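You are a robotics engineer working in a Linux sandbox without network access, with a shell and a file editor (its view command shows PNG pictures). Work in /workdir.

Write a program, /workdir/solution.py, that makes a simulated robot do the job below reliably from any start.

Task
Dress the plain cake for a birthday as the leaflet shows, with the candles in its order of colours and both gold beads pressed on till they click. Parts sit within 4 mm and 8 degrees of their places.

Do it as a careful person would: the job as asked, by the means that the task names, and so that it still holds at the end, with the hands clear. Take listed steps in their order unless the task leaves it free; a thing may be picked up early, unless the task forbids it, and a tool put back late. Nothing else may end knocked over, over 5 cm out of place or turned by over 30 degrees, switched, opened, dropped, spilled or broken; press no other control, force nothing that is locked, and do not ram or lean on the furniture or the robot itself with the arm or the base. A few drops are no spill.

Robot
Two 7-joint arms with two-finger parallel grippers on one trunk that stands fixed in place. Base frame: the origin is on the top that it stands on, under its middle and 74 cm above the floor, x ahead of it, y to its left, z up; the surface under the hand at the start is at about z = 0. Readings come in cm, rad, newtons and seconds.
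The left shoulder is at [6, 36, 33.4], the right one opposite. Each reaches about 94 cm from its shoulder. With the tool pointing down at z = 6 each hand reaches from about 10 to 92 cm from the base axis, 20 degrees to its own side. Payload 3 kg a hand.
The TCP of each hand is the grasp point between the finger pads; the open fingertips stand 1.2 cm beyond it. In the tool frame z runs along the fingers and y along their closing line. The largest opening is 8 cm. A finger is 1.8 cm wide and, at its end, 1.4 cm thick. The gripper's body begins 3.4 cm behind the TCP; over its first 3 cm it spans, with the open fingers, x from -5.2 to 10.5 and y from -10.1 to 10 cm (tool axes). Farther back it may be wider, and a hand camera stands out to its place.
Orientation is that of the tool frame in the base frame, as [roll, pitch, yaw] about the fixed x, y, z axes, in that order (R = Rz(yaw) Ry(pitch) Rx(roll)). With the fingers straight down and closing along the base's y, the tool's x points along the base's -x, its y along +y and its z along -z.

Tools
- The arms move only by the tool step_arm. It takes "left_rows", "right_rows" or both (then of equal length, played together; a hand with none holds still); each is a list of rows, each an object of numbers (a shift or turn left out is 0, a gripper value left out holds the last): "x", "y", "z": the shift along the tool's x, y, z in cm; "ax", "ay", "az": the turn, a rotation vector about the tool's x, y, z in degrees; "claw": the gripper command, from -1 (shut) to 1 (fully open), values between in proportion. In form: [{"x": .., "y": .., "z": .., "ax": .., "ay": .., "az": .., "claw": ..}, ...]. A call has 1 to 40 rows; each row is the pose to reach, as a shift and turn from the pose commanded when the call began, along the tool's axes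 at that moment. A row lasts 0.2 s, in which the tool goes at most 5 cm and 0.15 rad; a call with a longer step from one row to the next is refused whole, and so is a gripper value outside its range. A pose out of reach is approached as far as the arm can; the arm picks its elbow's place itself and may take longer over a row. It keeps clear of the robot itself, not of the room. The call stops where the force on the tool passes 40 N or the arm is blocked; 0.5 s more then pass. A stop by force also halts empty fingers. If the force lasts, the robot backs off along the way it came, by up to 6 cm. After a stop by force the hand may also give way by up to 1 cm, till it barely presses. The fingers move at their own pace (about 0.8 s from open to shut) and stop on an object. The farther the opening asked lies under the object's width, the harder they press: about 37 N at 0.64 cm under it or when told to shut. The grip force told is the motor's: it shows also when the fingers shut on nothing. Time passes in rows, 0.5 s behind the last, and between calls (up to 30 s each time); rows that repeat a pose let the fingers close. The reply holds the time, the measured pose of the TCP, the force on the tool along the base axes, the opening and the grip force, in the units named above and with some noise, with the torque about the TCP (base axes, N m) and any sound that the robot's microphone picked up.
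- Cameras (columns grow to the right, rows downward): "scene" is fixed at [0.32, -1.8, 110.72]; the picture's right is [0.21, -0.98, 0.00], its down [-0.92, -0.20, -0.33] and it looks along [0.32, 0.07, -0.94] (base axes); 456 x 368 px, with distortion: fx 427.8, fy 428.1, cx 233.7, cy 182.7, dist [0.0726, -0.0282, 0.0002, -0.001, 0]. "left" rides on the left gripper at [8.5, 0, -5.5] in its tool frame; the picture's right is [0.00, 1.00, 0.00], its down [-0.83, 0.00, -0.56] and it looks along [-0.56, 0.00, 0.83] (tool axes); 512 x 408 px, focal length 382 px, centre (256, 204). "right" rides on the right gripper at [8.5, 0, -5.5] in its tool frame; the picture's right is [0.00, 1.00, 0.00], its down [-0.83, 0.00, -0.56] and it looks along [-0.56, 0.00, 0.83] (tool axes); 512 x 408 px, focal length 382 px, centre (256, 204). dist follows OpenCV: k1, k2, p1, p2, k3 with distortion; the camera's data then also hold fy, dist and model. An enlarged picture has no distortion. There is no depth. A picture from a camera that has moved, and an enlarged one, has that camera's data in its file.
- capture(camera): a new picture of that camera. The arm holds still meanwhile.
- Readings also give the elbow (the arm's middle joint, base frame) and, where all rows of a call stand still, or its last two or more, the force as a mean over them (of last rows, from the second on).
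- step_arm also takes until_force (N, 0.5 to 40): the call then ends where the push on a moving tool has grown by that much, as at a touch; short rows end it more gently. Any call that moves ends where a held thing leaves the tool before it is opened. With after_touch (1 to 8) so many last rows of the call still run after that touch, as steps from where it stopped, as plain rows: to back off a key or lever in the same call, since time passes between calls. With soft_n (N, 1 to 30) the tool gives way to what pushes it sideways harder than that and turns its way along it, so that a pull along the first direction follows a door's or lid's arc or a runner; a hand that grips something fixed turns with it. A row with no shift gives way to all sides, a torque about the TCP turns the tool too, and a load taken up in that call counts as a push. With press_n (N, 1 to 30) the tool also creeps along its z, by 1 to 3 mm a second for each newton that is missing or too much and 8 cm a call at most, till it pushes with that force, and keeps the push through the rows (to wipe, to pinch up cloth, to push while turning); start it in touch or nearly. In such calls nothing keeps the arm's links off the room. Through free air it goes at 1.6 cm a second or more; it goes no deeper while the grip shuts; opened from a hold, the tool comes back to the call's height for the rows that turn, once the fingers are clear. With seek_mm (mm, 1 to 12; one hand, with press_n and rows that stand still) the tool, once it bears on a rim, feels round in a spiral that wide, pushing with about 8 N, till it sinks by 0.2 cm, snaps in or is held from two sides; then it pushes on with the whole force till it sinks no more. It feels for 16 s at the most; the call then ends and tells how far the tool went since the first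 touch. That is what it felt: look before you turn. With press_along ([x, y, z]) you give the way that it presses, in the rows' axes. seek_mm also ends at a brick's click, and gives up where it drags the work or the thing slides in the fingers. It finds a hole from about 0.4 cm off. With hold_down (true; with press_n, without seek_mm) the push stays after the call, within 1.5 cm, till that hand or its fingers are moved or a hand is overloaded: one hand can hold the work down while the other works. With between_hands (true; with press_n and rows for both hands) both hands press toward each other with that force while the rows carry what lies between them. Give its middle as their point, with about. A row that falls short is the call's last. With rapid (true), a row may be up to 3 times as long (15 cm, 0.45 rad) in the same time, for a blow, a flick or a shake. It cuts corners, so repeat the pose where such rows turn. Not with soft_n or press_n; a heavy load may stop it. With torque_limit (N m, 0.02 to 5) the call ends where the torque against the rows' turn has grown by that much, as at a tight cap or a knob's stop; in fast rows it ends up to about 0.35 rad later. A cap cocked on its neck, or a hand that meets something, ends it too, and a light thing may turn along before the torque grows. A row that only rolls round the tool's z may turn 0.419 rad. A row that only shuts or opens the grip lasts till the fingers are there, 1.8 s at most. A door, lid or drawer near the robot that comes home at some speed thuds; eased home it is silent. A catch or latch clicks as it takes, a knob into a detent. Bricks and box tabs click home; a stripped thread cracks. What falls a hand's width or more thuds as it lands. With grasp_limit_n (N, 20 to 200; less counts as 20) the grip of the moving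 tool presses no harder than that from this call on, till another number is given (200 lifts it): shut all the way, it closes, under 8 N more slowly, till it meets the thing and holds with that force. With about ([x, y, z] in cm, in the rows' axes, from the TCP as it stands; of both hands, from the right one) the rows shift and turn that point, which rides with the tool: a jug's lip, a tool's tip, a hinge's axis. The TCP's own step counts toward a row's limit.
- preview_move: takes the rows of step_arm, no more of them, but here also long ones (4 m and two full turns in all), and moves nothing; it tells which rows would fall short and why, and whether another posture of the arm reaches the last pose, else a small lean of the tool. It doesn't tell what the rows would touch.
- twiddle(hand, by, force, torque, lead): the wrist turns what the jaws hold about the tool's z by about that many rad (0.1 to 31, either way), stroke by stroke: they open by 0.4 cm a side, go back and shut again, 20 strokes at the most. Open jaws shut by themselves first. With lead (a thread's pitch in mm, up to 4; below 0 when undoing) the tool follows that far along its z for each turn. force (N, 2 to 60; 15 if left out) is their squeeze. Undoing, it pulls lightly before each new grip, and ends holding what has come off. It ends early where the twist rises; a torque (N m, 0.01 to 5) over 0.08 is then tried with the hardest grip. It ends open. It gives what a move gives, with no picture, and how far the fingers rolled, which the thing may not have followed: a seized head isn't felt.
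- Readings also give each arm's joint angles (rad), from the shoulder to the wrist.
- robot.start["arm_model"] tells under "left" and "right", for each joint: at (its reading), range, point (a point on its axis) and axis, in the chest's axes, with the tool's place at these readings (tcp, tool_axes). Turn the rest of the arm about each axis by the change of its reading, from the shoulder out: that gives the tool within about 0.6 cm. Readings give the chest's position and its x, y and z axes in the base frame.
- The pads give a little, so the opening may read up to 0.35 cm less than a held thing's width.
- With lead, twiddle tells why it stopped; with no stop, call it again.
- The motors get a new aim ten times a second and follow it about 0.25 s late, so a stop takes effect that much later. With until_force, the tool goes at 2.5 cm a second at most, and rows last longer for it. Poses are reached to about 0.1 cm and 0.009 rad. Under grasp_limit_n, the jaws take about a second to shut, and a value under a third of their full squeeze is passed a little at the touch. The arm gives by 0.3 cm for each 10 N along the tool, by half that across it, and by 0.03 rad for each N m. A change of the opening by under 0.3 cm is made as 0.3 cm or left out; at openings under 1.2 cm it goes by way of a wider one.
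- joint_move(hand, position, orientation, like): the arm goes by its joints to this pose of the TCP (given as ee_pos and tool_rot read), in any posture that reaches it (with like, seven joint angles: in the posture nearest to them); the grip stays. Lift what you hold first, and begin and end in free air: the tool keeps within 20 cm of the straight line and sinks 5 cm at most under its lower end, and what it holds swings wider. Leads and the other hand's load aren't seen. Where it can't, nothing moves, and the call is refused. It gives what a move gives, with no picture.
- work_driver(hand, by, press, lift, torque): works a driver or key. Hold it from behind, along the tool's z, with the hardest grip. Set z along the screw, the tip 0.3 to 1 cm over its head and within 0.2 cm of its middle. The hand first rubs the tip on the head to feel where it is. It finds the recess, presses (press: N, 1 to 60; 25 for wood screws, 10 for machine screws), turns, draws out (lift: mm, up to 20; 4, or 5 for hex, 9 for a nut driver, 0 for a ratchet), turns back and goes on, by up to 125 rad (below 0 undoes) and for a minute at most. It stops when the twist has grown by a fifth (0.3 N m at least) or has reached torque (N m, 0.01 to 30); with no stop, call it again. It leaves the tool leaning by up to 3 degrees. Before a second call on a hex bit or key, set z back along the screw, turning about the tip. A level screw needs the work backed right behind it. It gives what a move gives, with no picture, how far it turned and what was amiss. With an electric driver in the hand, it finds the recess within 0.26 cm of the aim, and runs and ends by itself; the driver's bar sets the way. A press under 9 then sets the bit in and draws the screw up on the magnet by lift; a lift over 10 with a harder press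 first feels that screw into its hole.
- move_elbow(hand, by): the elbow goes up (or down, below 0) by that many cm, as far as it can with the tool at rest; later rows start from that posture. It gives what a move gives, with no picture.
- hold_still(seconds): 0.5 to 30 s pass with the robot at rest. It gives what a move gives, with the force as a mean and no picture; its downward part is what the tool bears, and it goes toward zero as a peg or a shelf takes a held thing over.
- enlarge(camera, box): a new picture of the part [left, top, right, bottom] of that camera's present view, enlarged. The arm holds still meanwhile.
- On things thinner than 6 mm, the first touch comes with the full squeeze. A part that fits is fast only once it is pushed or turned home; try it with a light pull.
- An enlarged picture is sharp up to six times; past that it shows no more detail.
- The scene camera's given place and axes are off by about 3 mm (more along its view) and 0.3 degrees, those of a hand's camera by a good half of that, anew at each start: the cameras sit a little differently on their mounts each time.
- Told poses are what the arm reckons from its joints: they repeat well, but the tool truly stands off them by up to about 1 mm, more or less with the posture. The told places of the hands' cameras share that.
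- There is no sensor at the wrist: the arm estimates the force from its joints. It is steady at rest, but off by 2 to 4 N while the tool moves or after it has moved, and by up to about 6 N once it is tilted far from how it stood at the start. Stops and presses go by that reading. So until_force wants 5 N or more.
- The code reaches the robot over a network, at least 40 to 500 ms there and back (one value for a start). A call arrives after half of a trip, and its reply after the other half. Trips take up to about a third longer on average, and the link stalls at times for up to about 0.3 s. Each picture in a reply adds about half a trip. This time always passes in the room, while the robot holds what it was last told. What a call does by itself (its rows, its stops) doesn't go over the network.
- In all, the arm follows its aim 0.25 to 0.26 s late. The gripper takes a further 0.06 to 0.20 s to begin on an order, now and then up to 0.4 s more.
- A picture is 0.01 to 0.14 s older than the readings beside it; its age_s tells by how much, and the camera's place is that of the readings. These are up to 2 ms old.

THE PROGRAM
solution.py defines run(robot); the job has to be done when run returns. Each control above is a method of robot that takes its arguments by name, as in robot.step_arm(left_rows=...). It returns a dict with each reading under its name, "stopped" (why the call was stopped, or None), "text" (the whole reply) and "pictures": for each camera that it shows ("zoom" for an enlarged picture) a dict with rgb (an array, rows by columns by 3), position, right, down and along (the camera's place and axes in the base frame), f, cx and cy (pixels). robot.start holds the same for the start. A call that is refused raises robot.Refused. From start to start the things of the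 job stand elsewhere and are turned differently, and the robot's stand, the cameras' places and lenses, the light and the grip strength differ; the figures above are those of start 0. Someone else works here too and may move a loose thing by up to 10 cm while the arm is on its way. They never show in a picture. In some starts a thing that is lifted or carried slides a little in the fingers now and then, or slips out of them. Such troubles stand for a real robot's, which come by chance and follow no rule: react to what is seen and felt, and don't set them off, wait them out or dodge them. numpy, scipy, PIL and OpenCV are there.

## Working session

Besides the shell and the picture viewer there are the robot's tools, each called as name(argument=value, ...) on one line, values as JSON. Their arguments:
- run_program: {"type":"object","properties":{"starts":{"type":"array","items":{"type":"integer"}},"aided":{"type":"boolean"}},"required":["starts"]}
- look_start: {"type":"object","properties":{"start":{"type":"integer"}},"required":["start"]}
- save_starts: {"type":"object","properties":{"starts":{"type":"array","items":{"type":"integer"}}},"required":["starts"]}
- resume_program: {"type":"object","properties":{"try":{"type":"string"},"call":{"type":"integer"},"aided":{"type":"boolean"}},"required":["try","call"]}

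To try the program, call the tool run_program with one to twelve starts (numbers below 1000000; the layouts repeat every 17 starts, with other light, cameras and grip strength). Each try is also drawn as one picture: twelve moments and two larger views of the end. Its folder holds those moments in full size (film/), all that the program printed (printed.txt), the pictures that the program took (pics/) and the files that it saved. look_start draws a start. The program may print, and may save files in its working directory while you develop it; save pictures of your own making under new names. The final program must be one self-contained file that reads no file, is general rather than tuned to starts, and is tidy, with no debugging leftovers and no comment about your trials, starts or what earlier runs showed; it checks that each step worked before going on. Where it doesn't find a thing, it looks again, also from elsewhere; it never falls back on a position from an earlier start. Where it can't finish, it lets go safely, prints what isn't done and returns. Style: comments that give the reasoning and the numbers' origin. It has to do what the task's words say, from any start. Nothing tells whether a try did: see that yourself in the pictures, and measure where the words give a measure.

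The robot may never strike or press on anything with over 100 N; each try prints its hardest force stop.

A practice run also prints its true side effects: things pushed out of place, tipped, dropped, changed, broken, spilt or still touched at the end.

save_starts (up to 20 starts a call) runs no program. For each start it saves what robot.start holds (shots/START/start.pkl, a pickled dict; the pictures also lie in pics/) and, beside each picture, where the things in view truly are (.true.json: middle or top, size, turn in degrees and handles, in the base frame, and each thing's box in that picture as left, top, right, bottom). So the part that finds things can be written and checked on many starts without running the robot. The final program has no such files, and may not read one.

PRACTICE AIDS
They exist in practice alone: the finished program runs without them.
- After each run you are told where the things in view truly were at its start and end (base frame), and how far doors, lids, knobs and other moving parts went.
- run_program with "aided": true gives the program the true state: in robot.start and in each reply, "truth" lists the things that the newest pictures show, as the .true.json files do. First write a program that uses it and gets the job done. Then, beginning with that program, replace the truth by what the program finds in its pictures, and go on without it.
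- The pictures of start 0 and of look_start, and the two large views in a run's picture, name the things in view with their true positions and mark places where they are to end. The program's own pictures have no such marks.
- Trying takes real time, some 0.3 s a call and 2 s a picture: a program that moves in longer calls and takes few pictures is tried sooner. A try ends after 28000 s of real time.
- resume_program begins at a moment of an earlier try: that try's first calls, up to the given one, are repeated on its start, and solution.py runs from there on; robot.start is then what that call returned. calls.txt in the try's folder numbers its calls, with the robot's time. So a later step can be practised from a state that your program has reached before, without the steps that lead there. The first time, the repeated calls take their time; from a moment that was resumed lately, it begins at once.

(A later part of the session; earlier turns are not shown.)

```bash
cd /workdir && cat src/p5_arm.py src/p6_scene.py
```

```text
# ---------------------------------------------------------------- one arm

# Edges of the fully open finger on the +y side that its camera sees, in the tool frame.
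FINGER_EDGES = [np.array(chain) for chain in (
    [(0.73, 5.48, 1.05), (0.73, 5.01, 1.05), (0.58, 4, 1.14), (0.26, 4, 1.16)],
    [(-0.2, 4, 1.16), (-0.52, 4.01, 1.16), (-0.72, 4, 1.05), (-0.87, 4, 0.82), (-0.89, 4, 0.5)],
    [(-0.88, 4, 0.05), (-0.88, 4.01, -0.59)],
    [(0.87, 4.94, 0.81), (0.88, 4.94, -0.57)],
    [(0.88, 5.42, 0.78), (0.87, 5.44, -0.34)])]
FINGERS = Shape((0, 0, 0), 0.06, 0.08, chains=FINGER_EDGES + [chain * (1, -1, 1) for chain in FINGER_EDGES])


class Arm:
    """One arm with its gripper and camera."""

    def __init__(self, robot, side):
        self.robot, self.side = robot, side
        self.part = self.grip = self.held = None     # what it carries, how, and its estimate in the tool frame
        self.setbacks = 0                            # steps that have failed in this grip
        self.barred = np.zeros((0, 7))               # postures that the robot has refused
        self.clicks = 0                              # how many have been heard during its calls
        self.mount, self.finger_views = MOUNT, []
        self.read(robot.start)
        self.plain = self.view_of(robot.start['pictures'][side])
        self.calibrate(self.plain)

    def read(self, reply):
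        def reading(name):
            return np.array(reply[f'{self.side}_{name}'], float)
        self.tool = pose(reading('ee_pos'), Rotation.from_euler('xyz', reading('tool_rot')).as_matrix())
        self.joints, self.force, self.opening = reading('joint angles'), reading('wrist_force'), reading('gripper_width')
        return reply

    def call(self, control, **arguments):
        try:
            reply = control(**arguments)
        except self.robot.Refused as refusal:
            raise Refusal(f'the {self.side} arm refused: {refusal}') from refusal
        self.clicks += bool(re.search(r'heard.*(snap|click)', reply['text']))
        return self.read(reply)

    def rest(self):
        return self.call(self.robot.hold_still, seconds=0.5)

    def swing(self, joints):
        """To these joint angles, through free air. A way that is refused as a whole is tried in halves."""
        tool = forward(self.side, joints)[0]
        try:
            reply = self.call(self.robot.joint_move, hand=self.side, like=joints.tolist(), position=tool[:3, 3].tolist(),
                              orientation=Rotation.from_matrix(tool[:3, :3]).as_euler('xyz').tolist())
        except Refusal:
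            if np.abs(joints - self.joints).max() < 0.4:
                self.barred = np.vstack([self.barred, joints])
                raise
            self.swing((self.joints + joints) / 2)
            return self.swing(joints)
        if reply['stopped']:
            raise Trouble(f'the {self.side} arm was stopped on its way')

    def glide(self, target, step=2.0, guard=None):
        """Straight to a pose, step cm a row, stopping at guard N. Returns the reply.

        The rows count from the commanded pose but are worked out from the measured one, so the arm's lag cancels.
        """
        change = inverse(self.tool) @ target
        move = np.concatenate([change[:3, 3], Rotation.from_matrix(change[:3, :3]).as_rotvec() / DEG])
        count = int(np.clip(np.ceil(max(norm(move[:3]) / step, norm(move[3:]) / 4)), 1, 39))
        rows = [dict(zip(('x', 'y', 'z', 'ax', 'ay', 'az'), (move * min(i / count, 1)).tolist()))
                for i in range(1, count + 2)]
        limit = {'until_force': guard} if guard else {}
        return self.call(self.robot.step_arm, **{f'{self.side}_rows': rows}, **limit)

    def reach(self, target, step=2.0, guard=10):
        """The same, where nothing should be in the way."""
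        reply = self.glide(target, step, guard)
        if reply['stopped'] or norm(self.tool[:3, 3] - target[:3, 3]) > 0.3:
            raise Trouble(f'the {self.side} hand fell short')

    def rise(self, height):
        self.glide(shifted(self.tool, EZ * height), 1.0)

    def withdraw(self, stance):
        """Back to free air by the planned way, from wherever on that way the hand is."""
        below = stance.tool[2, 3] + stance.rise - self.tool[2, 3]
        if below > 0:
            self.rise(below)
        self.glide(shifted(self.tool, stance.away * max(1 + min(below, 0) / (stance.away[2] + 1e-9), 0)))

    def open_to(self, opening):
        if abs(opening - self.opening) > 0.15:
            self.call(self.robot.step_arm, **{f'{self.side}_rows': [{'claw': float(opening) / 4 - 1}] * 2})

    def shut_on(self, part, grip):
        """Shuts the fingers and tells by their opening whether they hold the part as planned."""
        self.call(self.robot.step_arm, **{f'{self.side}_rows': [{'claw': -1.0}] * 3}, grasp_limit_n=part.kind.squeeze)
        if grip.rough:
            grip = grip._replace(held=part.kind.centred(grip.held), width=max(self.opening, 0.5))
        # The pads give, so the opening may read up to 0.35 cm less than the part's width.
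        if not -min(0.35, grip.width / 2) < self.opening - grip.width < 0.25:
            raise Trouble(f'the fingers did not close on the {part.kind.name} as planned')
        # The pads leave it free only to shift between them and to turn about their closing line.
        self.part, self.grip, self.setbacks = part, grip, 0
        self.held = Estimate.about(part.kind.shape, grip.held, (0.06, 0.02, 0.06), np.array([0.5, 3, 0.5]) * DEG,
                                   pivot=EZ * 0.3)

    def let_go(self, opening):
        """Opens the fingers and returns the part, placed where it was."""
        part, self.part = self.part, None
        part.estimate = self.held.moved(self.tool)
        self.open_to(opening)
        return part

    def has_lost(self):
        return self.part is not None and self.opening < self.grip.width / 2

    def load_balls(self):
        return moved_balls(self.held.T, self.part.kind.balls) if self.part else np.zeros((0, 4))

    def body(self):
        """The arm as something in the other arm's way."""
        balls = np.vstack([forward(self.side, self.joints)[1], moved_balls(self.tool, self.load_balls())])
        return hand_world(self.tool, self.opening) + World(balls=balls)

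    def screen(self):
        return Shape((0, 0, -5), 1, 1, [Block(*box) for box in hand_boxes(self.opening)[:8]]), self.tool

    def view_of(self, picture):
        axes = Rotation.from_matrix(np.column_stack([picture[k] for k in ('right', 'down', 'along')])).as_matrix()
        # The camera's told place is a steadier reading of the tool's than ee_pos.
        self.tool = pose(picture['position'], axes) @ inverse(MOUNT)
        return View(picture['rgb'], self.tool @ self.mount, picture['f'], (picture['cx'] - 0.5, picture['cy'] - 0.5),
                    [self.screen()])

    def outlook(self):
        """The camera as it stands now, for working out what it would show."""
        return View(self.plain.rgb, self.tool @ self.mount, self.plain.f, self.plain.middle)

    def picture(self, points=None, margin=0.0):
        """A new view; enlarged round the points, with that margin in cm, where this gains detail."""
        if points is not None:
            plain = self.outlook()
            pixels, border = plain.project(points), margin * plain.pixels_per_cm(np.mean(points, 0))
            low, high = (np.clip(p, 0, plain.size) for p in (pixels.min(0) - border, pixels.max(0) + border))
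            size = plain.size * max(((high - low) / plain.size).max(), 1 / 5)
            if size[0] < 0.8 * plain.size[0]:
                low = np.clip((low + high - size) / 2, 0, plain.size - size)
                box = np.round([*low, *(low + size)]).astype(int).tolist()
                return self.view_of(self.robot.enlarge(camera=self.side, box=box)['pictures']['zoom'])
        return self.view_of(self.robot.capture(camera=self.side)['pictures'][self.side])

    def calibrate(self, view):
        """Finds how the camera sits on its mount from the open fingers in this and earlier plain views."""
        if self.opening < 7.9 or len(self.finger_views) >= 4:
            return
        own = View(view.rgb, MOUNT, view.f, view.middle)
        # The camera may sit 6 mm off its told place, more than the edges are apart, so many guesses are tried.
        guesses = [Estimate.about(FINGERS, pose((x, 0, z)), 0.15, 0.25 * DEG)
                   for x, z in itertools.product(np.linspace(-0.6, 0.6, 5), repeat=2)]
        fit = max(best_fits(guesses, own, len(guesses)), key=lambda fit: fit.support)
        # Laid on the wrong edges, the model gets a support of about a half.
        if fit.support > 0.64:
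            self.finger_views.append(own)
            self.mount = inverse(Estimate.about(FINGERS, fit.T, 0.15, 0.25 * DEG).fitted(self.finger_views).T) @ MOUNT


# ---------------------------------------------------------------- the scene

# The robot's two pedestals and shoulders, the scene camera's mast, and the wall behind the table.
FIXTURES = World(
    [Prism(pose((6, y, 0)), *box) for y in (36, -36) for box in (
        ((-16, -9.8, 0), (1, 9.8, 3)), ((-16, -7.4, 0), (7.4, 7.4, 10), 7.4), ((-6, -6, 0), (6, 6, 26), 6))]
    + [Prism(np.eye(4), *box) for box in (((-5.5, -5.5, 0), (5.5, 5.5, 9), 5.5), ((-11, -3, 7), (8.4, 3, 11.5)),
                                          ((-3, -3, 0), (3, 3, 115), 3), ((76, -150, 0), (90, 150, 150)))],
    [(6, y, z, r) for y in (36, -36) for z, r in ((26, 8), (33.4, 10))])


def tints(rgb):
    logs = np.log(np.asarray(rgb, np.float32) + 6)
    return logs[..., :2] - logs[..., 1:]


def tint_at(view, points):
    """The median colour at those of the points that the view shows."""
    pixels = view.project(points)
    column, row = np.round(pixels[view.shows(pixels)]).astype(int).T
    return np.median(tints(view.rgb[row, column]), 0) if len(row) else np.array(TINTS['wood'])


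def nearest_colour(tint, colours):
    return min(colours, key=lambda colour: norm(tint - TINTS[colour]))


def colour_mask(view, colour):
    """Pixels whose colour lies within 30 degrees of the named one's hue and is not washed out."""
    tint = tints(cv2.GaussianBlur(view.rgb, (0, 0), 0.8))
    along = tint @ unit(TINTS[colour])
    return (along > 0.14) & (along > np.cos(30 * DEG) * norm(tint, axis=2))


def patches(view, colour, height, gap):
    """The rectangles round large patches of a colour at a height, bridging gaps of so many cm: (pose, half sizes)."""
    mask = cv2.morphologyEx(colour_mask(view, colour).astype(np.uint8), cv2.MORPH_OPEN, np.ones((2, 2), np.uint8))
    count, labels = cv2.connectedComponents(cv2.dilate(mask, None, iterations=int(gap * view.f / view.eye[2] / 2)))
    found = []
    for label in range(1, count):
        points = view.on_level(np.argwhere((labels == label) & (mask > 0))[:, ::-1], height)
        middle, size, angle = cv2.minAreaRect(points[:, :2].astype(np.float32))
        if max(size) > 12 and len(points) > 300:
            found.append((pose((*middle, 0), turn_z(angle * DEG)), np.array(size) / 2))
    return sorted(found, key=lambda patch: -patch[1].prod())


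def rosette_ring(view):
    """Where a ring of pink as wide as the cake's rim shows best."""
    cell = 0.25
    x, y = np.meshgrid(*(np.arange(-40, 40, cell) + view.eye[i] for i in (0, 1)))
    pixels = view.project(np.stack([x, y, np.full_like(x, 8.0)], -1)).astype(np.float32)
    tint = tints(view.rgb)
    pink = cv2.remap(np.clip(tint[..., 0] - tint[..., 1], 0, 0.3), pixels, None, cv2.INTER_LINEAR)
    off_ring = np.abs(np.hypot(*np.mgrid[-44:45, -44:45]) * cell - RIM_RADIUS)
    ring, beside = off_ring < 0.4, (off_ring > 0.9) & (off_ring < 1.5)
    score = cv2.filter2D(pink, -1, ring / ring.sum() - beside / beside.sum())
    best = np.unravel_index(np.argmax(score), score.shape)
    return np.array([x[best], y[best], 0])


def standing_out(view, colour, scale):
    """How much more each place has of a colour than its surroundings; scale is in pixels per cm."""
    near, around = cv2.GaussianBlur(view.rgb, (0, 0), 0.2 * scale), cv2.medianBlur(view.rgb, 2 * int(3 * scale) + 1)
    if colour == 'white':
        # On wood and on the boards alike, white shows in whichever channel the ground lacks most.
        gain = np.log((near.min(2) + 6.0) / (around.min(2) + 6.0))
        return np.minimum(gain, 3 * (norm(tints(around), axis=2) - norm(tints(near), axis=2)) + 0.1)
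    near, around, hue = tints(near), tints(around), unit(TINTS[colour])
    return np.minimum((near - around) @ hue, 2 * near @ hue - norm(near, axis=2))


def reads_upright(view, banner):
    """Whether the banner's two words read the right way up: the gap between them is left of the middle."""
    side = np.sign(apply(inverse(banner.T), view.eye)[1])
    x, z = np.meshgrid(np.arange(-1.6, 1.61, 0.04), np.linspace(1.1, 1.9, 9))
    pixels = view.project(apply(banner.T, np.stack([-side * x, 0 * x + side * 0.15, z], -1))).astype(np.float32)
    ink = cv2.remap(view.rgb[..., 1].astype(np.float32), pixels, None, cv2.INTER_LINEAR).mean(0)
    ink = np.convolve(ink, np.ones(7) / 7, 'same')
    left, right = (ink[np.abs(x[0] - gap) < 0.3].min() for gap in (-0.95, 0.95))
    return left < right


# How far a thing that is nudged over a surface may shift and turn.
NUDGED = (0.3, 0.3, 0.03), np.array([1.5, 1.5, 4]) * DEG


class Thing:
    """Something whose pose is followed from picture to picture."""

    def __init__(self, estimate):
        self.estimate, self.eye = estimate, np.zeros(3)

    def follow(self, view, screens, stray=None):
        """Updates the pose from a new view and tells whether the thing is there.

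        The arm's own error changes with its posture, by up to a millimetre, so a view from elsewhere loosens what is
        known. stray holds the (shift, tilt) sigmas of a second guess, for a thing that has been nudged.
        """
        drift = 0.01 + 0.06 * min(norm(view.eye - self.eye) / 20, 1)
        guesses = [self.estimate.loosened(drift, drift * 3 * DEG).favoured(0.5)]
        guesses += [self.estimate.loosened(*stray).favoured(0)] if stray else []
        fit = best_fits(guesses, view, 2, screens)[0]
        if fit.support < 0.4:
            return False
        self.estimate, self.eye = fit, view.eye
        return True


class Part(Thing):
    def __init__(self, kind, colour, estimate, racked=False):
        super().__init__(estimate)
        self.kind, self.colour, self.racked = kind, colour, racked
        self.place, self.failures, self.clicked = None, 0, False
        self.origin, self.crowded = estimate.T, True     # where it was picked up, and whether that was a tight spot

    def balls(self):
        return moved_balls(self.estimate.T, self.kind.balls)


class Scene:
    """What is known of the things on the table. A part that is being carried is not among them."""

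    def __init__(self):
        self.cake = self.leaflet = self.tray = None
        self.boards, self.parts = {}, []

    def world(self, without=None):
        prisms, balls = [], [part.balls() for part in self.parts if part is not without]
        if self.tray is not None:
            prisms += [Prism(self.tray, (*-TRAY_HALF + inset, 0), (*TRAY_HALF - inset, top), 1.2)
                       for inset, top in ((0, TRAY_TOP), (1, TOWEL_TOP))]
        if self.leaflet:
            prisms.append(Prism(self.leaflet.T, (-21.5, -1, -16), (21.5, 30.7, 0.3)))
        else:
            prisms.append(Prism(np.eye(4), (30, -70, 0), (76, 70, 27)))
        if self.cake:
            foot = pose(self.cake.estimate.centre * (1, 1, 0))
            prisms += [Prism(foot, (-r, -r, 0), (r, r, top), r) for r, top in ((9.4, CAKE_TOP), (11.8, 0.5))]
            balls.append(moved_balls(foot, ROSETTES))
        for board, T in self.boards.items():
            prisms += [Prism(T, *box) for box in [board.PLATE] + board.racks]
            balls.append(moved_balls(T, board.pegs))
        return FIXTURES + World(prisms, np.vstack(balls + [np.zeros((0, 4))]))

    def screens(self, without=None):
        out = [(part.kind.shape, part.estimate.T) for part in self.parts if part is not without]
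        out += [(board.shape, T) for board, T in self.boards.items()]
        out += [(TRAY, self.tray)] if self.tray is not None else []
        return out + ([(CAKE_BULK, self.cake.estimate.T)] if self.cake else [])

    def is_taken(self, centre, without=None):
        return any(norm(part.estimate.centre - centre) < 1 for part in self.parts if part is not without)

    def surface(self, place):
        """The point of the topmost surface at this x and y."""
        probe = place * (1, 1, 0) + np.outer(np.arange(0.05, 30, 0.1), EZ)
        return probe[np.argmax(self.world().room_to_prisms(probe, 1) > 0)] - 0.05 * EZ

    def settled(self, estimate, kind):
        """A loose part's estimate, told that its lowest point lies on what is under it. That fixes its distance."""
        skin = apply(estimate.T, kind.skin)
        floor = np.zeros(len(skin))
        for prism in self.world().prisms:
            # Only tops that are level and surely under the point count: their edges are known to 3 mm.
            over = skin * (1, 1, 0) + EZ * prism.high[2] + 0.3 * np.array([EX, -EX, EY, -EY])[:, None]
            under = (prism.distance(over.reshape(-1, 3)) < 0.01).reshape(4, -1).all(0)
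            floor = np.where(under & (prism.high[2] < skin[:, 2] + 0.5), np.maximum(floor, prism.high[2]), floor)
        lowest = np.argmin(skin[:, 2] - floor)
        if abs(skin[lowest, 2] - floor[lowest]) > 0.45:
            return estimate
        return estimate.with_point_at(skin[lowest], floor[lowest], 0.04)

    def grounded(self, part):
        """A part's pose, raised if the pictures put it a little into what it lies on."""
        T, world = part.estimate.T, self.world(without=part)
        lifts = np.arange(0, 0.5, 0.02)
        clear = world.room_to_prisms(apply(T, part.kind.skin) + lifts[:, None, None] * EZ, 1).min(1) > 0
        return T if part.racked else shifted(T, EZ * max(lifts[np.argmax(clear)] - 0.02, 0))

    def fit_cake(self, view, middle):
        """Lays the pattern of holes over the cake at every turn. What is on the cake has moved with it."""
        seated = [part for part in self.parts if part.place]
        shape = cake_top([Lathe(solid.profile, solid.at + apply(inverse(self.cake.estimate.T), part.estimate.T[:3, 3]))
                          for part in seated for solid in part.kind.shape.solids[:2]])
        guesses = [Estimate.about(shape, pose(middle, turn_z(yaw)), (0.25, 0.25, 0.1), (0.002, 0.002, 3 * DEG))
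                   for yaw in np.arange(0, 360, 4) * DEG]
        fit = best_fits(guesses, view, 6)[0]
        if fit.support > 0.4:
            for part in seated:
                part.estimate = part.estimate.moved(fit.T @ inverse(self.cake.estimate.T)).loosened(0.1)
            self.cake = Thing(Estimate(cake_top(), fit.T, fit.spread))
        return fit.support > 0.4

    def fit_board(self, view, T):
        """Finds which board a patch is and how it is turned. Returns that board, or None."""
        fits = []
        for board, quarter in itertools.product(BOARDS, range(4)):
            guess = Estimate.about(board.shape, T @ pose(rotation=turn_z(quarter * np.pi / 2)), (0.4, 0.4, 0.05),
                                   (0.001, 0.001, 2 * DEG))
            fits.append((best_fits([guess], view, 1)[0], board))
        fit, board = max(fits, key=lambda entry: entry[0].evidence)
        if fit.support < 0.45:
            return None
        self.boards[board] = fit.T
        return board

    def take_stock(self, view, board):
        """Notes what stands in a board's rack."""
        fit = Estimate.about(board.shape, self.boards[board], (0.15, 0.15, 0.05), (0.001, 0.001, DEG)).fitted([view])
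        self.boards[board] = fit.T
        self.parts = [part for part in self.parts if not (part.racked and part.kind is board.kind)]
        for slot in apply(fit.T, board.slots):
            guess = Estimate.about(board.kind.shape, pose(slot), (0.1, 0.1, 0.05), (DEG, DEG, 0), pivot=slot + EZ)
            found = best_fits([guess], view, 1, self.screens())[0]
            tint = tint_at(view, apply(found.T, np.outer(np.linspace(4, 6, 9), EZ)))
            if found.support > 0.4 and nearest_colour(tint, TINTS) != 'teal':
                self.parts.append(Part(board.kind, nearest_colour(tint, board.kind.colours), found, racked=True))

    def fit_tray(self, view, T):
        guesses = [Estimate.about(TRAY, T @ pose(rotation=turn_z(yaw)), (0.3, 0.3, 0.05), (0.001, 0.001, 2 * DEG))
                   for yaw in (0, np.pi / 2)]
        self.tray = best_fits(guesses, view, 2)[0].T

    def spots(self, view, colour, cake_weight):
        """Places that stand out in a colour and are not accounted for, the likeliest first."""
        scale = view.f / view.eye[2]
        score = standing_out(view, colour, scale).astype(np.float32)
        rows, columns = np.mgrid[:score.shape[0]:4, :score.shape[1]:4]
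        ground = view.on_level(np.stack([columns, rows], -1).reshape(-1, 2), 2)
        covered = view.screens[0][0].hides(view.screens[0][1], ground, view.eye)
        covered = cv2.dilate(covered.reshape(rows.shape).astype(np.uint8), None, iterations=3).ravel() > 0
        tall = World([prism for prism in self.world().prisms if prism.high[2] > 3.5 and prism.half[2] != CAKE_TOP / 2])
        for share in np.linspace(0, 0.5, 12):
            covered |= tall.room_to_prisms(ground + share * (view.eye - ground), 1) < 0.5
        weight = np.where(covered, 0, 1.0)
        if self.cake:
            # The cake and its foil are full of gleams and pink, so they come last.
            for height in (0, 4, 8):
                level = view.eye + (ground - view.eye) * (view.eye[2] - height) / (view.eye[2] - 2)
                on_cake = norm((level - self.cake.estimate.centre)[:, :2], axis=1) < (9.6 if height else 12)
                weight[on_cake] = np.minimum(weight[on_cake], cake_weight)
        score *= cv2.resize(weight.reshape(rows.shape), score.shape[::-1], interpolation=cv2.INTER_NEAREST)
        while True:
            for ball in np.vstack([part.balls() for part in self.parts] + [np.zeros((0, 4))]):
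                middle = np.round(view.project(ball[:3])).astype(int).tolist()
                cv2.circle(score, middle, int((ball[3] + 0.35) * view.pixels_per_cm(ball[:3])) + 1, 0, -1)
            peak = np.unravel_index(np.argmax(score), score.shape)
            if score[peak] < 0.07:
                return
            labels = cv2.connectedComponents(cv2.dilate((score > 0.4 * score[peak]).astype(np.uint8), None))[1]
            patch = labels == labels[peak]
            middle = np.array(cv2.minAreaRect(np.argwhere(patch)[:, ::-1].astype(np.float32))[0])
            score[cv2.dilate(patch.astype(np.uint8), None, iterations=2) > 0] = 0
            for height in (CAKE_TOP, 3.2, 0.8, 0):
                place = self.surface(view.on_level(middle, height + 1.3))
                if place[2] > height - 0.1:
                    yield place
                    break

    def identify(self, view, kind, place, part=None):
        """The poses in which a loose part near this place may lie, each unlike the others, the likeliest first."""
        def guess(T, tilt, shift):
            sway = np.array([1, 1, 0]) * (10 if tilt in kind.leans or kind is HOLDER else 3) + EZ * 8
            # An upright bead shows no hole, so it has fewer edges to speak for it.
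            favour = 0.7 if kind is BEAD and tilt == 0 else 0
            return Estimate.about(kind.shape, T, (shift, shift, 0.35), sway * DEG).favoured(favour)

        guesses, screens = [], self.screens(part)
        for tilt, showy in itertools.product(kind.rests + kind.leans, kind.showy):
            count = np.clip(9 * kind.shape.reach * (np.sin(tilt * DEG) if kind.round else 1), 1, 60)
            for azimuth in np.linspace(0, 2 * np.pi, int(round(max(count, 18 * np.sin(tilt * DEG)))), endpoint=False):
                T = kind.resting(place, azimuth, tilt * DEG)
                guesses.append(guess(shifted(T, -T[:3, :3] @ showy * (1, 1, 0)), tilt, 0.5))
        fits = best_fits(guesses, view, 14, screens)
        # With place and heading now known closely, each rest gets another chance, as does the pose known before.
        place, heading = self.surface(fits[0].centre), kind.heading(fits[0].T)
        guesses = [guess(kind.resting(place, heading + turned, tilt * DEG), tilt, 0.2)
                   for tilt in kind.rests for turned in (0, np.pi)]
        guesses += [part.estimate.loosened(0.2, 3 * DEG).favoured(0)] if part else []
        rivals = []
        for fit in sorted(fits + best_fits(guesses, view, 6, screens), key=lambda fit: -fit.evidence):
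            if all(angle_between(fit.T[:3, 2], rival.T[:3, 2]) > 15 * DEG for rival in rivals):
                rivals.append(fit)
        return rivals[:5]
```

```bash
cd /workdir && cat src/p7_plan.py
```

```text
# ---------------------------------------------------------------- planning

OTHER = {'left': 'right', 'right': 'left'}
# Where an idle hand waits: high on its own side, clear of the boards and of the other arm.
PARKED = {side: pose((30, 1.45 * at[1], 40), tool_rotation(0.3 * np.sign(at[1]), -20 * DEG))
          for side, at in SHOULDER.items()}
AIR = 2.5       # the room that a hand needs where a move by the joints begins or ends


def cheapest(costs, count=None):
    """The indices of the finite costs, the lowest first."""
    return zip(*np.unravel_index(np.argsort(costs, None)[:np.isfinite(costs).sum()][:count], costs.shape))


def best_posture(side, tool, world, room):
    """The cheapest posture for a tool pose in which the arm keeps that much room, or None."""
    q, cost = postures(side, tool, 150)
    q = q[np.argsort(cost)[:np.isfinite(cost).sum()]][::2]
    if len(q):
        rooms = world.ball_room(forward(side, q)[1], room + 2)
        for wanted in (room + 2, room):
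            if rooms.max() >= wanted - 0.01:
                return q[np.argmax(rooms >= wanted - 0.01)]
    return None


def followed(side, tools, joints):
    """The posture in which an arm ends that goes through these nearby tool poses, or None if it has to jump."""
    for tool in tools[np.linspace(0, len(tools) - 1, 4).astype(int)[1:]]:
        before, joints = joints, posture_near(side, tool, joints)
        if joints is None or np.abs(joints - before).max() > 0.3:
            return None
    return joints


def body_at(side, joints, opening):
    tool, balls = forward(side, joints)
    return hand_world(tool, opening) + World(balls=balls)


@functools.cache
def parked_joints(side):
    return best_posture(side, PARKED[side], FIXTURES, 1)


@functools.cache
def parked_body(side):
    return body_at(side, parked_joints(side), 8)


class Router:
    """Finds joint angles to pass through on the way to a goal, by growing a tree of free moves from each end."""
    chance = np.random.default_rng(0)

    def __init__(self, arm, goal, world):
        self.arm, self.world, self.ends = arm, world, np.array([arm.joints, goal])
        self.bar_radii = np.minimum(0.7 * norm(self.ends[:, None] - arm.barred, axis=2).min(0), 0.6)
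        self.end_places, self.end_rooms = self.rooms(self.ends)

    def rooms(self, joints):
        tools, balls = forward(self.arm.side, joints)
        balls = np.concatenate([balls, moved_balls(tools, self.arm.load_balls())], 1)
        room = np.minimum(self.world.hand_room(tools, self.arm.opening, 4).min(0), self.world.ball_room(balls, 4))
        barred = (norm(joints[:, None] - self.arm.barred, axis=2) < self.bar_radii).any(1)
        return tools[:, :3, 3], np.where(barred, -1, room)

    def reached(self, a, b, wanted):
        """The posture farthest along from a to b that one joint move gets to with the wanted room, or None."""
        steps = along_line(a, b, 0.05)
        places, room = self.rooms(steps)
        # Near both ends of the whole way it is enough to keep most of the room that is there.
        least = (np.minimum(0.6 * self.end_rooms, self.end_rooms - 0.1)
                 + 0.15 * norm(places[:, None] - self.end_places, axis=2)).min(1)
        count = np.argmin(np.append(room >= np.minimum(least, wanted), False))
        while count > 5 or count == len(steps):
            # joint_move takes no way that strays 20 cm from the straight line or sinks 5 cm under its lower end.
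            way = places[:count]
            if (norm(way - np.linspace(way[0], way[-1], count), axis=1).max() < 17
                    and way[:, 2].min() > way[[0, -1], 2].min() - 4):
                return steps[count - 1]
            count = count * 2 // 3
        return None

    def aims(self, count):
        """Postures to grow toward: the other end, both ends raised, the parked one, then any near the straight way."""
        side = self.arm.side
        yield self.ends[1]
        for height in (12, 24):
            for end in self.ends[::-1]:
                raised = posture_near(side, shifted(forward(side, end)[0], EZ * height), end)
                yield parked_joints(side) if raised is None or np.abs(raised - end).max() > 1 else raised
        yield from [parked_joints(side)] * 2
        share = np.clip(self.chance.uniform(-0.3, 1.3, (4 * count, 1)), 0, 1)
        q = self.ends[0] + share * np.diff(self.ends, axis=0) + self.chance.normal(0, 0.5, (4 * count, 7))
        q = np.clip(q, LOWEST + 0.15, HIGHEST - 0.15)
        yield from q[self.rooms(q)[1] > 3.9][:count]

    def stops(self):
        for wanted, count in ((3.5, 40), (2, 150)):
            trees = [[[end]] for end in self.ends]      # each entry is a way from that end

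            def grown(tree, toward):
                way = min(tree, key=lambda way: norm(way[-1] - toward))
                joints = self.reached(way[-1], toward, wanted)
                if joints is not None:
                    tree.append(way + [joints])
                return joints

            for i, toward in enumerate(self.aims(count)):
                new = grown(trees[i % 2], toward)
                if new is not None and np.array_equal(grown(trees[1 - i % 2], new), new):
                    return self.shortened(trees[0][-1] + trees[1][-1][-2::-1], wanted)
        raise Trouble(f'the {self.arm.side} arm has no free way')

    def shortened(self, way, wanted):
        if len(way) == 1:
            return []
        i = next((i for i in range(len(way) - 1, 1, -1)
                  if np.array_equal(self.reached(way[0], way[i], wanted), way[i])), 1)
        return [way[i]] + self.shortened(way[i:], wanted)


def viewpoint(arms, world, target, distance, slants, facing=None):
    """The arm and its joint angles for a clear look at a target from about that far and slant (degrees off upright).

    facing is the azimuth, seen from the target, that the camera should best be at.
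    """
    yaw, slant, far = (a.ravel() for a in np.meshgrid(np.arange(0, 360, 15) * DEG, np.array(slants) * DEG,
                                                      distance + np.array([0, 6, 14])))
    tools = pose(rotation=tool_rotation(yaw, slant - CAMERA_LEAN))
    tools = shifted(tools, target - apply(tools @ MOUNT, EZ * far[:, None, None])[:, 0])
    common = 0.1 * (far - distance) + 2 * np.abs(slant - slants[0] * DEG)
    common += np.where(world.hand_room(tools, 8, 4).min(0) > 3, 0, np.inf)
    if facing is not None:
        common += 1 + np.cos(yaw - facing)
    costs = np.array([common + posture_costs(arm.side, tools) + 0.2 * angle_between(tools[:, :3, 1], arm.tool[:3, 1])
                      + 0.02 * norm(target - SHOULDER[arm.side]) for arm in arms])
    for a, i in cheapest(costs):
        both = world + parked_body(OTHER[arms[a].side])
        # An overview is worth having even if something stands in its middle.
        clear = distance > 40 or both.in_sight(apply(tools[i], MOUNT[:3, 3]), target, 4)
        if clear and both.hand_room(tools[i][None], 8, 4).min() > 3:
            joints = best_posture(arms[a].side, tools[i], both, 2)
            if joints is not None:
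                return arms[a], joints
    raise Trouble('no place to look from')


def aim(tool, kind, T, held):
    """The tool pose nearest to this one in which a part, held so, is at pose T but for its spin."""
    M = T[:3, :3].T @ tool[:3, :3] @ held[:3, :3]
    spin = np.arctan2(M[1, 0] - M[0, 1], M[0, 0] + M[1, 1])
    return T @ pose(rotation=turn_z(spin if kind.round else np.pi * round(spin / np.pi))) @ inverse(held)


class Stance(NamedTuple):
    """Where a hand takes or leaves a part. It comes from a posture in free air, and straight down the last bit."""
    tool: np.ndarray
    rise: float             # the height of that last bit
    away: np.ndarray        # the shift from its top to free air
    joints: np.ndarray


class Stances:
    """The tool poses for a part: a row for each grip (or each pose of the part) and a column for each spin.

    Costs are worked out for all at once from the hand's room and the arm's posture. The whole arm and the way up
    are checked only for a pose that is about to be chosen.
    """

    def __init__(self, world, kind, T, grips, rise, shunned=(), rows=True):
        self.world, self.kind, self.rise = world, kind, rise
        spins = kind.spins[:1] if np.all(grips.rough) else kind.spins
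        self.tools = (T[..., None, :, :] @ spins @ inverse(grips.held)[..., None, :, :]).reshape(-1, len(spins), 4, 4)
        self.held = np.broadcast_to(grips.held, (len(self.tools), 4, 4))
        self.openings, self.widths = (np.broadcast_to(a, len(self.tools)) for a in (grips.opening, grips.width))
        room = np.zeros((2, *self.tools.shape[:2]))
        free = np.broadcast_to(np.reshape(rows, (-1, 1)), room.shape[1:])
        room[:, free] = world.hand_room(self.tools[free], self.openings[np.nonzero(free)[0]], 2)
        free = room.min(0) > 0.12
        self.costs = {side: np.full(free.shape, np.inf) for side in SHOULDER}
        for side, costs in self.costs.items() if free.any() else ():
            costs[free] = (0.12 / room[0, free] + 0.4 / room[1, free] + posture_costs(side, self.tools[free])
                           + 0.02 * norm(self.tools[free][:, :3, 3] - SHOULDER[side], axis=1))
        # What has gone wrong before is tried again only for want of anything else.
        for side, tool in shunned:
            self.costs[side] += 2 * (norm(self.tools[..., :3, :] - tool[:3], axis=-2) < (0.4, 0.4, 0.4, 2)).all(-1)

    def best(self, side, row=None):
        """The cheapest stance that stands the full check, in one row or in all; or None."""
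        costs = self.costs[side] if row is None else self.costs[side][row:row + 1]
        for _ in range(40):
            i, spin = np.unravel_index(np.argmin(costs), costs.shape)
            if np.isinf(costs[i, spin]):
                break
            stance = self.checked(side, i + (row or 0), spin)
            if stance:
                return stance
            # Poses turned much the same way are likely to fail as well, so others are tried before them.
            tools = self.tools if row is None else self.tools[row:row + 1]
            costs += 0.3 * (norm(tools[..., :3, :3] - tools[i, spin, :3, :3], axis=(-2, -1)) < 0.3)
            costs[i, spin] = np.inf
        costs[:] = np.inf
        return None

    def checked(self, side, row, spin):
        tool, opening = self.tools[row, spin], self.openings[row]
        world = self.world + parked_body(OTHER[side])
        shutting = np.linspace(opening, self.widths[row], 5)
        if self.world.hand_room(np.array([tool] * len(shutting)), shutting, 1).min() < 0.03:
            return None
        low = best_posture(side, tool, world, 0.5)
        if low is None:
            return None
        skin = apply(tool @ self.held[row], self.kind.skin)
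        heights = np.concatenate([np.arange(0, 5, 0.5), np.arange(5, 20)])
        beyond = np.maximum(heights - self.rise, 0)
        # Close to its shoulder the arm cannot fold any further, and has to rise outward.
        for slope in (0, 1):
            away = np.outer(beyond, EZ + slope * unit((tool[:3, 3] - SHOULDER[side]) * (1, 1, 0)))
            tools = pose(away + np.outer(heights - beyond, EZ)) @ tool
            balls = moved_balls(tools @ self.held[row], self.kind.balls)
            room, load_room = world.hand_room(tools, opening, 3).min(0), world.ball_room(balls, 3)
            own_room = room_to_hand(apply(inverse(tools), skin), opening).min(1)
            top = np.argmax((np.min([room, load_room, own_room], 0) > AIR) & (heights >= max(5, self.rise)))
            if not top or min(room[:top].min(), own_room[:top].min()) < 0.1:
                continue
            if slope and load_room[:top][beyond[:top] > 0].min(initial=1) < 0.3:
                continue
            joints = followed(side, tools[:top + 1], low)
            if joints is not None and world.ball_room(forward(side, joints)[1], 3) > 1.5:
                return Stance(tool, self.rise, away[top], joints)
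        return None


def sight_costs(kind, held):
    """How ill the hand's camera would see a part, held so, meet its place; inf if that is out of the picture."""
    costs = np.zeros(len(held))
    feet = np.array([(0, 0, 0)] if kind.round else [(-6, 0, 0), (6, 0, 0)])
    for below in (0.3, 4):
        seen = apply(inverse(MOUNT) @ held, feet - EZ * below)
        costs[(np.abs(seen[..., :2]) > 0.97 * HALF_VIEW * seen[..., 2:]).any((1, 2))] = np.inf
    # Holes are best seen from some 40 degrees off upright; a pole's top shows from any side.
    slant = angle_between(apply(inverse(held), MOUNT[:3, 3]) - feet.mean(0), EZ)
    if kind is not BEAD:
        costs[(slant < 17 * DEG) | (slant > 72 * DEG)] = np.inf
    return costs + 0.8 * np.abs(slant - 38 * DEG) + 0.5 * angle_between(held[:, :3, 2], -EZ)


def elbow_room(world, places):
    """How far places are from all that stands higher than a board, up to the 12 cm that a hand can use."""
    points = places * (1, 1, 0) + EZ * 2
    rooms = [prism.distance(points) for prism in world.prisms if prism.high[2] > 1]
    rooms += [norm(points - ball[:3], axis=1) - ball[3] for ball in world.balls]
    return np.min(rooms, 0, initial=12)


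def for_leaving(grips):
    """To let go, the fingers need to open only a little."""
    return grips._replace(opening=np.where(grips.rough, grips.opening, grips.width + 0.7))


class Meeting(NamedTuple):
    """A hand-over: both arms' postures, with the taker BACK cm short of the part, and its grip."""
    giver: np.ndarray
    taker: np.ndarray
    grip: Grip


BACK = 7


class Planner:
    """Finds how a part gets to its goal: straight from hand to place, by way of the other hand, or laid down anew."""
    # What the last two ways cost on top of a grip; a plain placing costs about 3.
    DETOURS = (7, 12)

    def __init__(self, scene, part, goal, shunned):
        self.scene, self.part, self.kind, self.goal, self.shunned = scene, part, part.kind, goal, shunned
        self.world = scene.world(without=part)

    def at_goal(self, grips, rows=True):
        return Stances(self.world, self.kind, self.goal, for_leaving(grips), self.kind.entry + 2, self.shunned, rows)

    def picking(self):
        """The arm, grip and stance to pick the part up with, such that it can go on from there."""
        grips, T = self.kind.grips, self.scene.grounded(self.part)
        picks = Stances(self.world, self.kind, self.kind.squared(T), grips, 3.5 if self.part.racked else 1.5,
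                        self.shunned)
        sight = sight_costs(self.kind, grips.held)
        usable = np.isfinite(sight + np.minimum(*picks.costs.values()).min(1))
        places = self.at_goal(grips, usable)
        sides, ways = list(SHOULDER), (self.placing, self.handing_over, self.laying_down)
        onward = np.array([[places.costs[side].min(1) + sight, *np.outer(self.DETOURS, np.ones(len(sight)))]
                           for side in sides])
        while True:
            picking = np.array([picks.costs[side].min(1) + grips.cost for side in sides])
            totals = picking[:, None] + onward
            s, way, g = np.unravel_index(np.argmin(totals), totals.shape)
            if np.isinf(totals[s, way, g]):
                return None
            stance = picks.best(sides[s], g)
            if stance and picks.costs[sides[s]][g].min() + grips.cost[g] <= picking[s, g]:
                if ways[way](sides[s], grips.at(g)):
                    return sides[s], grips.at(g), stance
                onward[s, way, g] = np.inf

    def rough_picking(self):
        """The same for a part that no proper grip can take where it is. It is only carried into the open."""
        T = self.scene.grounded(self.part)
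        for count in () if self.part.racked else (6000, 40000):
            grips = self.kind.rough_grips(T, count)
            picks = Stances(self.world, self.kind, T, grips, 1.5, self.shunned)
            costs = np.array([picks.costs[side][:, 0] + grips.cost for side in SHOULDER])
            for s, g in cheapest(costs, 150):
                side, grip = list(SHOULDER)[s], grips.at(g)
                shut = grip._replace(held=self.kind.centred(grip.held))
                # Off the middle, the part is pushed there by one finger, so its way must be level and free.
                pushed = apply(picks.tools[g, 0] @ np.linspace(grip.held, shut.held, 4), self.kind.skin)
                if self.world.room(pushed + EZ * 0.15, 1).min() > 0 and (stance := picks.best(side, g)):
                    if self.laying_down(side, shut):
                        return side, grip, stance
        return None

    def placing(self, side, grip):
        if grip.rough or np.isinf(sight_costs(self.kind, grip.held[None])[0]):
            return None
        return self.at_goal(grip).best(side)

    def takes(self):
        """The grips from above that a taker may use, and their stances at the goal."""
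        grips = self.kind.grips
        grips = grips._replace(cost=grips.cost + sight_costs(self.kind, grips.held))
        grips = grips.at(np.isfinite(grips.cost) & (grips.held[:, 2, 2] < -0.85))
        return grips, self.at_goal(grips)

    def handing_over(self, side, grip):
        if len(self.kind.stretches) < 2 or grip.rough:
            return None
        (takes, places), taker = self.takes, OTHER[side]
        costs = takes.cost + places.costs[taker].min(1)
        rows = np.argsort(costs)[:min(40, np.isfinite(costs).sum())]
        # The giver's hand is thought of as high above the table, so that only the hands are in each other's way.
        giver = pose(EZ * 100)
        tools = giver @ grip.held @ self.kind.spins[::3 if self.kind.round else 1] @ inverse(takes.held[rows])[:, None]
        hand = hand_world(giver, grip.width) + hand_world(giver, grip.opening)
        room = hand.hand_room(tools.reshape(-1, 4, 4), takes.opening[rows].repeat(tools.shape[1]), 2)
        room = room.reshape(2, *tools.shape[:2])
        totals = np.where(room.min(0) > 0.2, costs[rows, None] + 0.2 / (room[0] + 0.01) + 1 / (room[1] + 0.01), np.inf)
        for i, spin in cheapest(totals, 30):
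            tool, take = tools[i, spin], takes.at(rows[i])
            # The taker comes along its own z and the giver leaves along its own.
            steps = pose(np.outer((0.7, 1.5, 3, 5, BACK), EZ))
            passing = np.concatenate([tool @ inverse(steps), steps @ tool])
            if (hand.hand_room(passing, take.opening, 1).min() > 0.2 and places.best(taker, rows[i])
                    and hand.in_sight(apply(tool, MOUNT[:3, 3]), tool[:3, 3], 2)):
                joints = self.meeting(side, inverse(giver) @ tool)
                if joints:
                    return Meeting(*joints, take)
        return None

    def meeting(self, side, between):
        """Postures, in the free space over the table's middle, in which the two hands stand so to each other."""
        turns = Rotation.random(150, random_state=0).as_matrix()
        gives = np.concatenate([pose(place, turns) for place in ((36, 0, 42), (44, 0, 50))])
        takes, back = gives @ between, pose(np.linspace(0 * EZ, -EZ * BACK, 4))
        # Each hand should come from its own side, so that the arms don't cross.
        crossing = np.sign(SHOULDER[side][1]) * (gives[:, 1, 2] - takes[:, 1, 2])
        costs = posture_costs(side, gives) + posture_costs(OTHER[side], takes) + 2 * crossing
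        for i, in cheapest(costs, 15):
            giver = best_posture(side, gives[i], self.world, 4)
            if giver is None or self.world.hand_room(np.array([gives[i], takes[i]]), 8, 5).min() < 4:
                continue
            taker = best_posture(OTHER[side], takes[i], self.world + body_at(side, giver, 4), 2.5)
            if taker is None or World(balls=forward(side, giver)[1]).hand_room(takes[i][None], 4, 2).min() < 1:
                continue
            backed = {s: followed(s, tool @ back, q)
                      for s, tool, q in ((side, gives[i], giver), (OTHER[side], takes[i], taker))}
            if all(q is not None and self.world.ball_room(forward(s, q)[1], 4) > 3 for s, q in backed.items()):
                return giver, backed[OTHER[side]]
        return None

    def open_places(self):
        """Level places on the table or a board with the most room round them, well apart."""
        # They keep off the table's ends, and off the shoulders, where the arms are cramped.
        grid = np.array([(x, y, 0) for x in range(19, 52, 3) for y in range(-45, 46, 3)], float)
        grid = grid[np.hypot(grid[:, 0] - 6, np.abs(grid[:, 1]) - 36) > 21]
        grid[:, 2] = np.where(self.world.room_to_prisms(grid + EZ * 0.4, 1) > 0, 0, 0.8)
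        round_it = np.array([direction(a, np.pi / 2) for a in np.arange(12) * np.pi / 6]) * (self.kind.shape.reach + 1)
        level = np.abs(self.world.room_to_prisms(grid[:, None] + round_it + EZ * 0.3, 1) - 0.3).max(1) < 0.1
        room = level * elbow_room(self.world, grid)
        places = []
        while len(places) < 5 and room.max() > self.kind.shape.reach + 2:
            places.append(grid[np.argmax(room)])
            room[norm(grid - places[-1], axis=1) < 12] = 0
        return places

    def laying_down(self, side, grip, anyhow=False):
        """A stance to lay the part down at an open place, in a handier rest than it had or out of a tight spot."""
        tilt = angle_between(self.part.origin[:3, 2], EZ) / DEG
        rank = np.argmin(np.abs(np.array(self.kind.rests) - tilt))
        rests = [self.kind.resting(np.zeros(3), 0, rest * DEG)
                 for rest in self.kind.rests[:None if anyhow else rank + self.part.crowded]]
        # Out of a rough grip it is put down just as it lay.
        as_it_lay = self.kind.standing_on(np.zeros(3), self.part.origin[:3, :3])
        for rest in [as_it_lay] if grip.rough else rests + [as_it_lay] * anyhow:
            turned = pose(EZ * 0.1, turn_z(np.arange(12) * np.pi / 6)) @ rest
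            alone = Stances(World(), self.kind, shifted(turned[::4], EX * 40), grip, 1.5)
            for place in self.open_places if np.isfinite(np.minimum(*alone.costs.values())).any() else ():
                poses = shifted(turned, place)
                stance = Stances(self.world, self.kind, poses, for_leaving(grip), 1.5, self.shunned).best(side)
                if stance:
                    return stance
        return None
```

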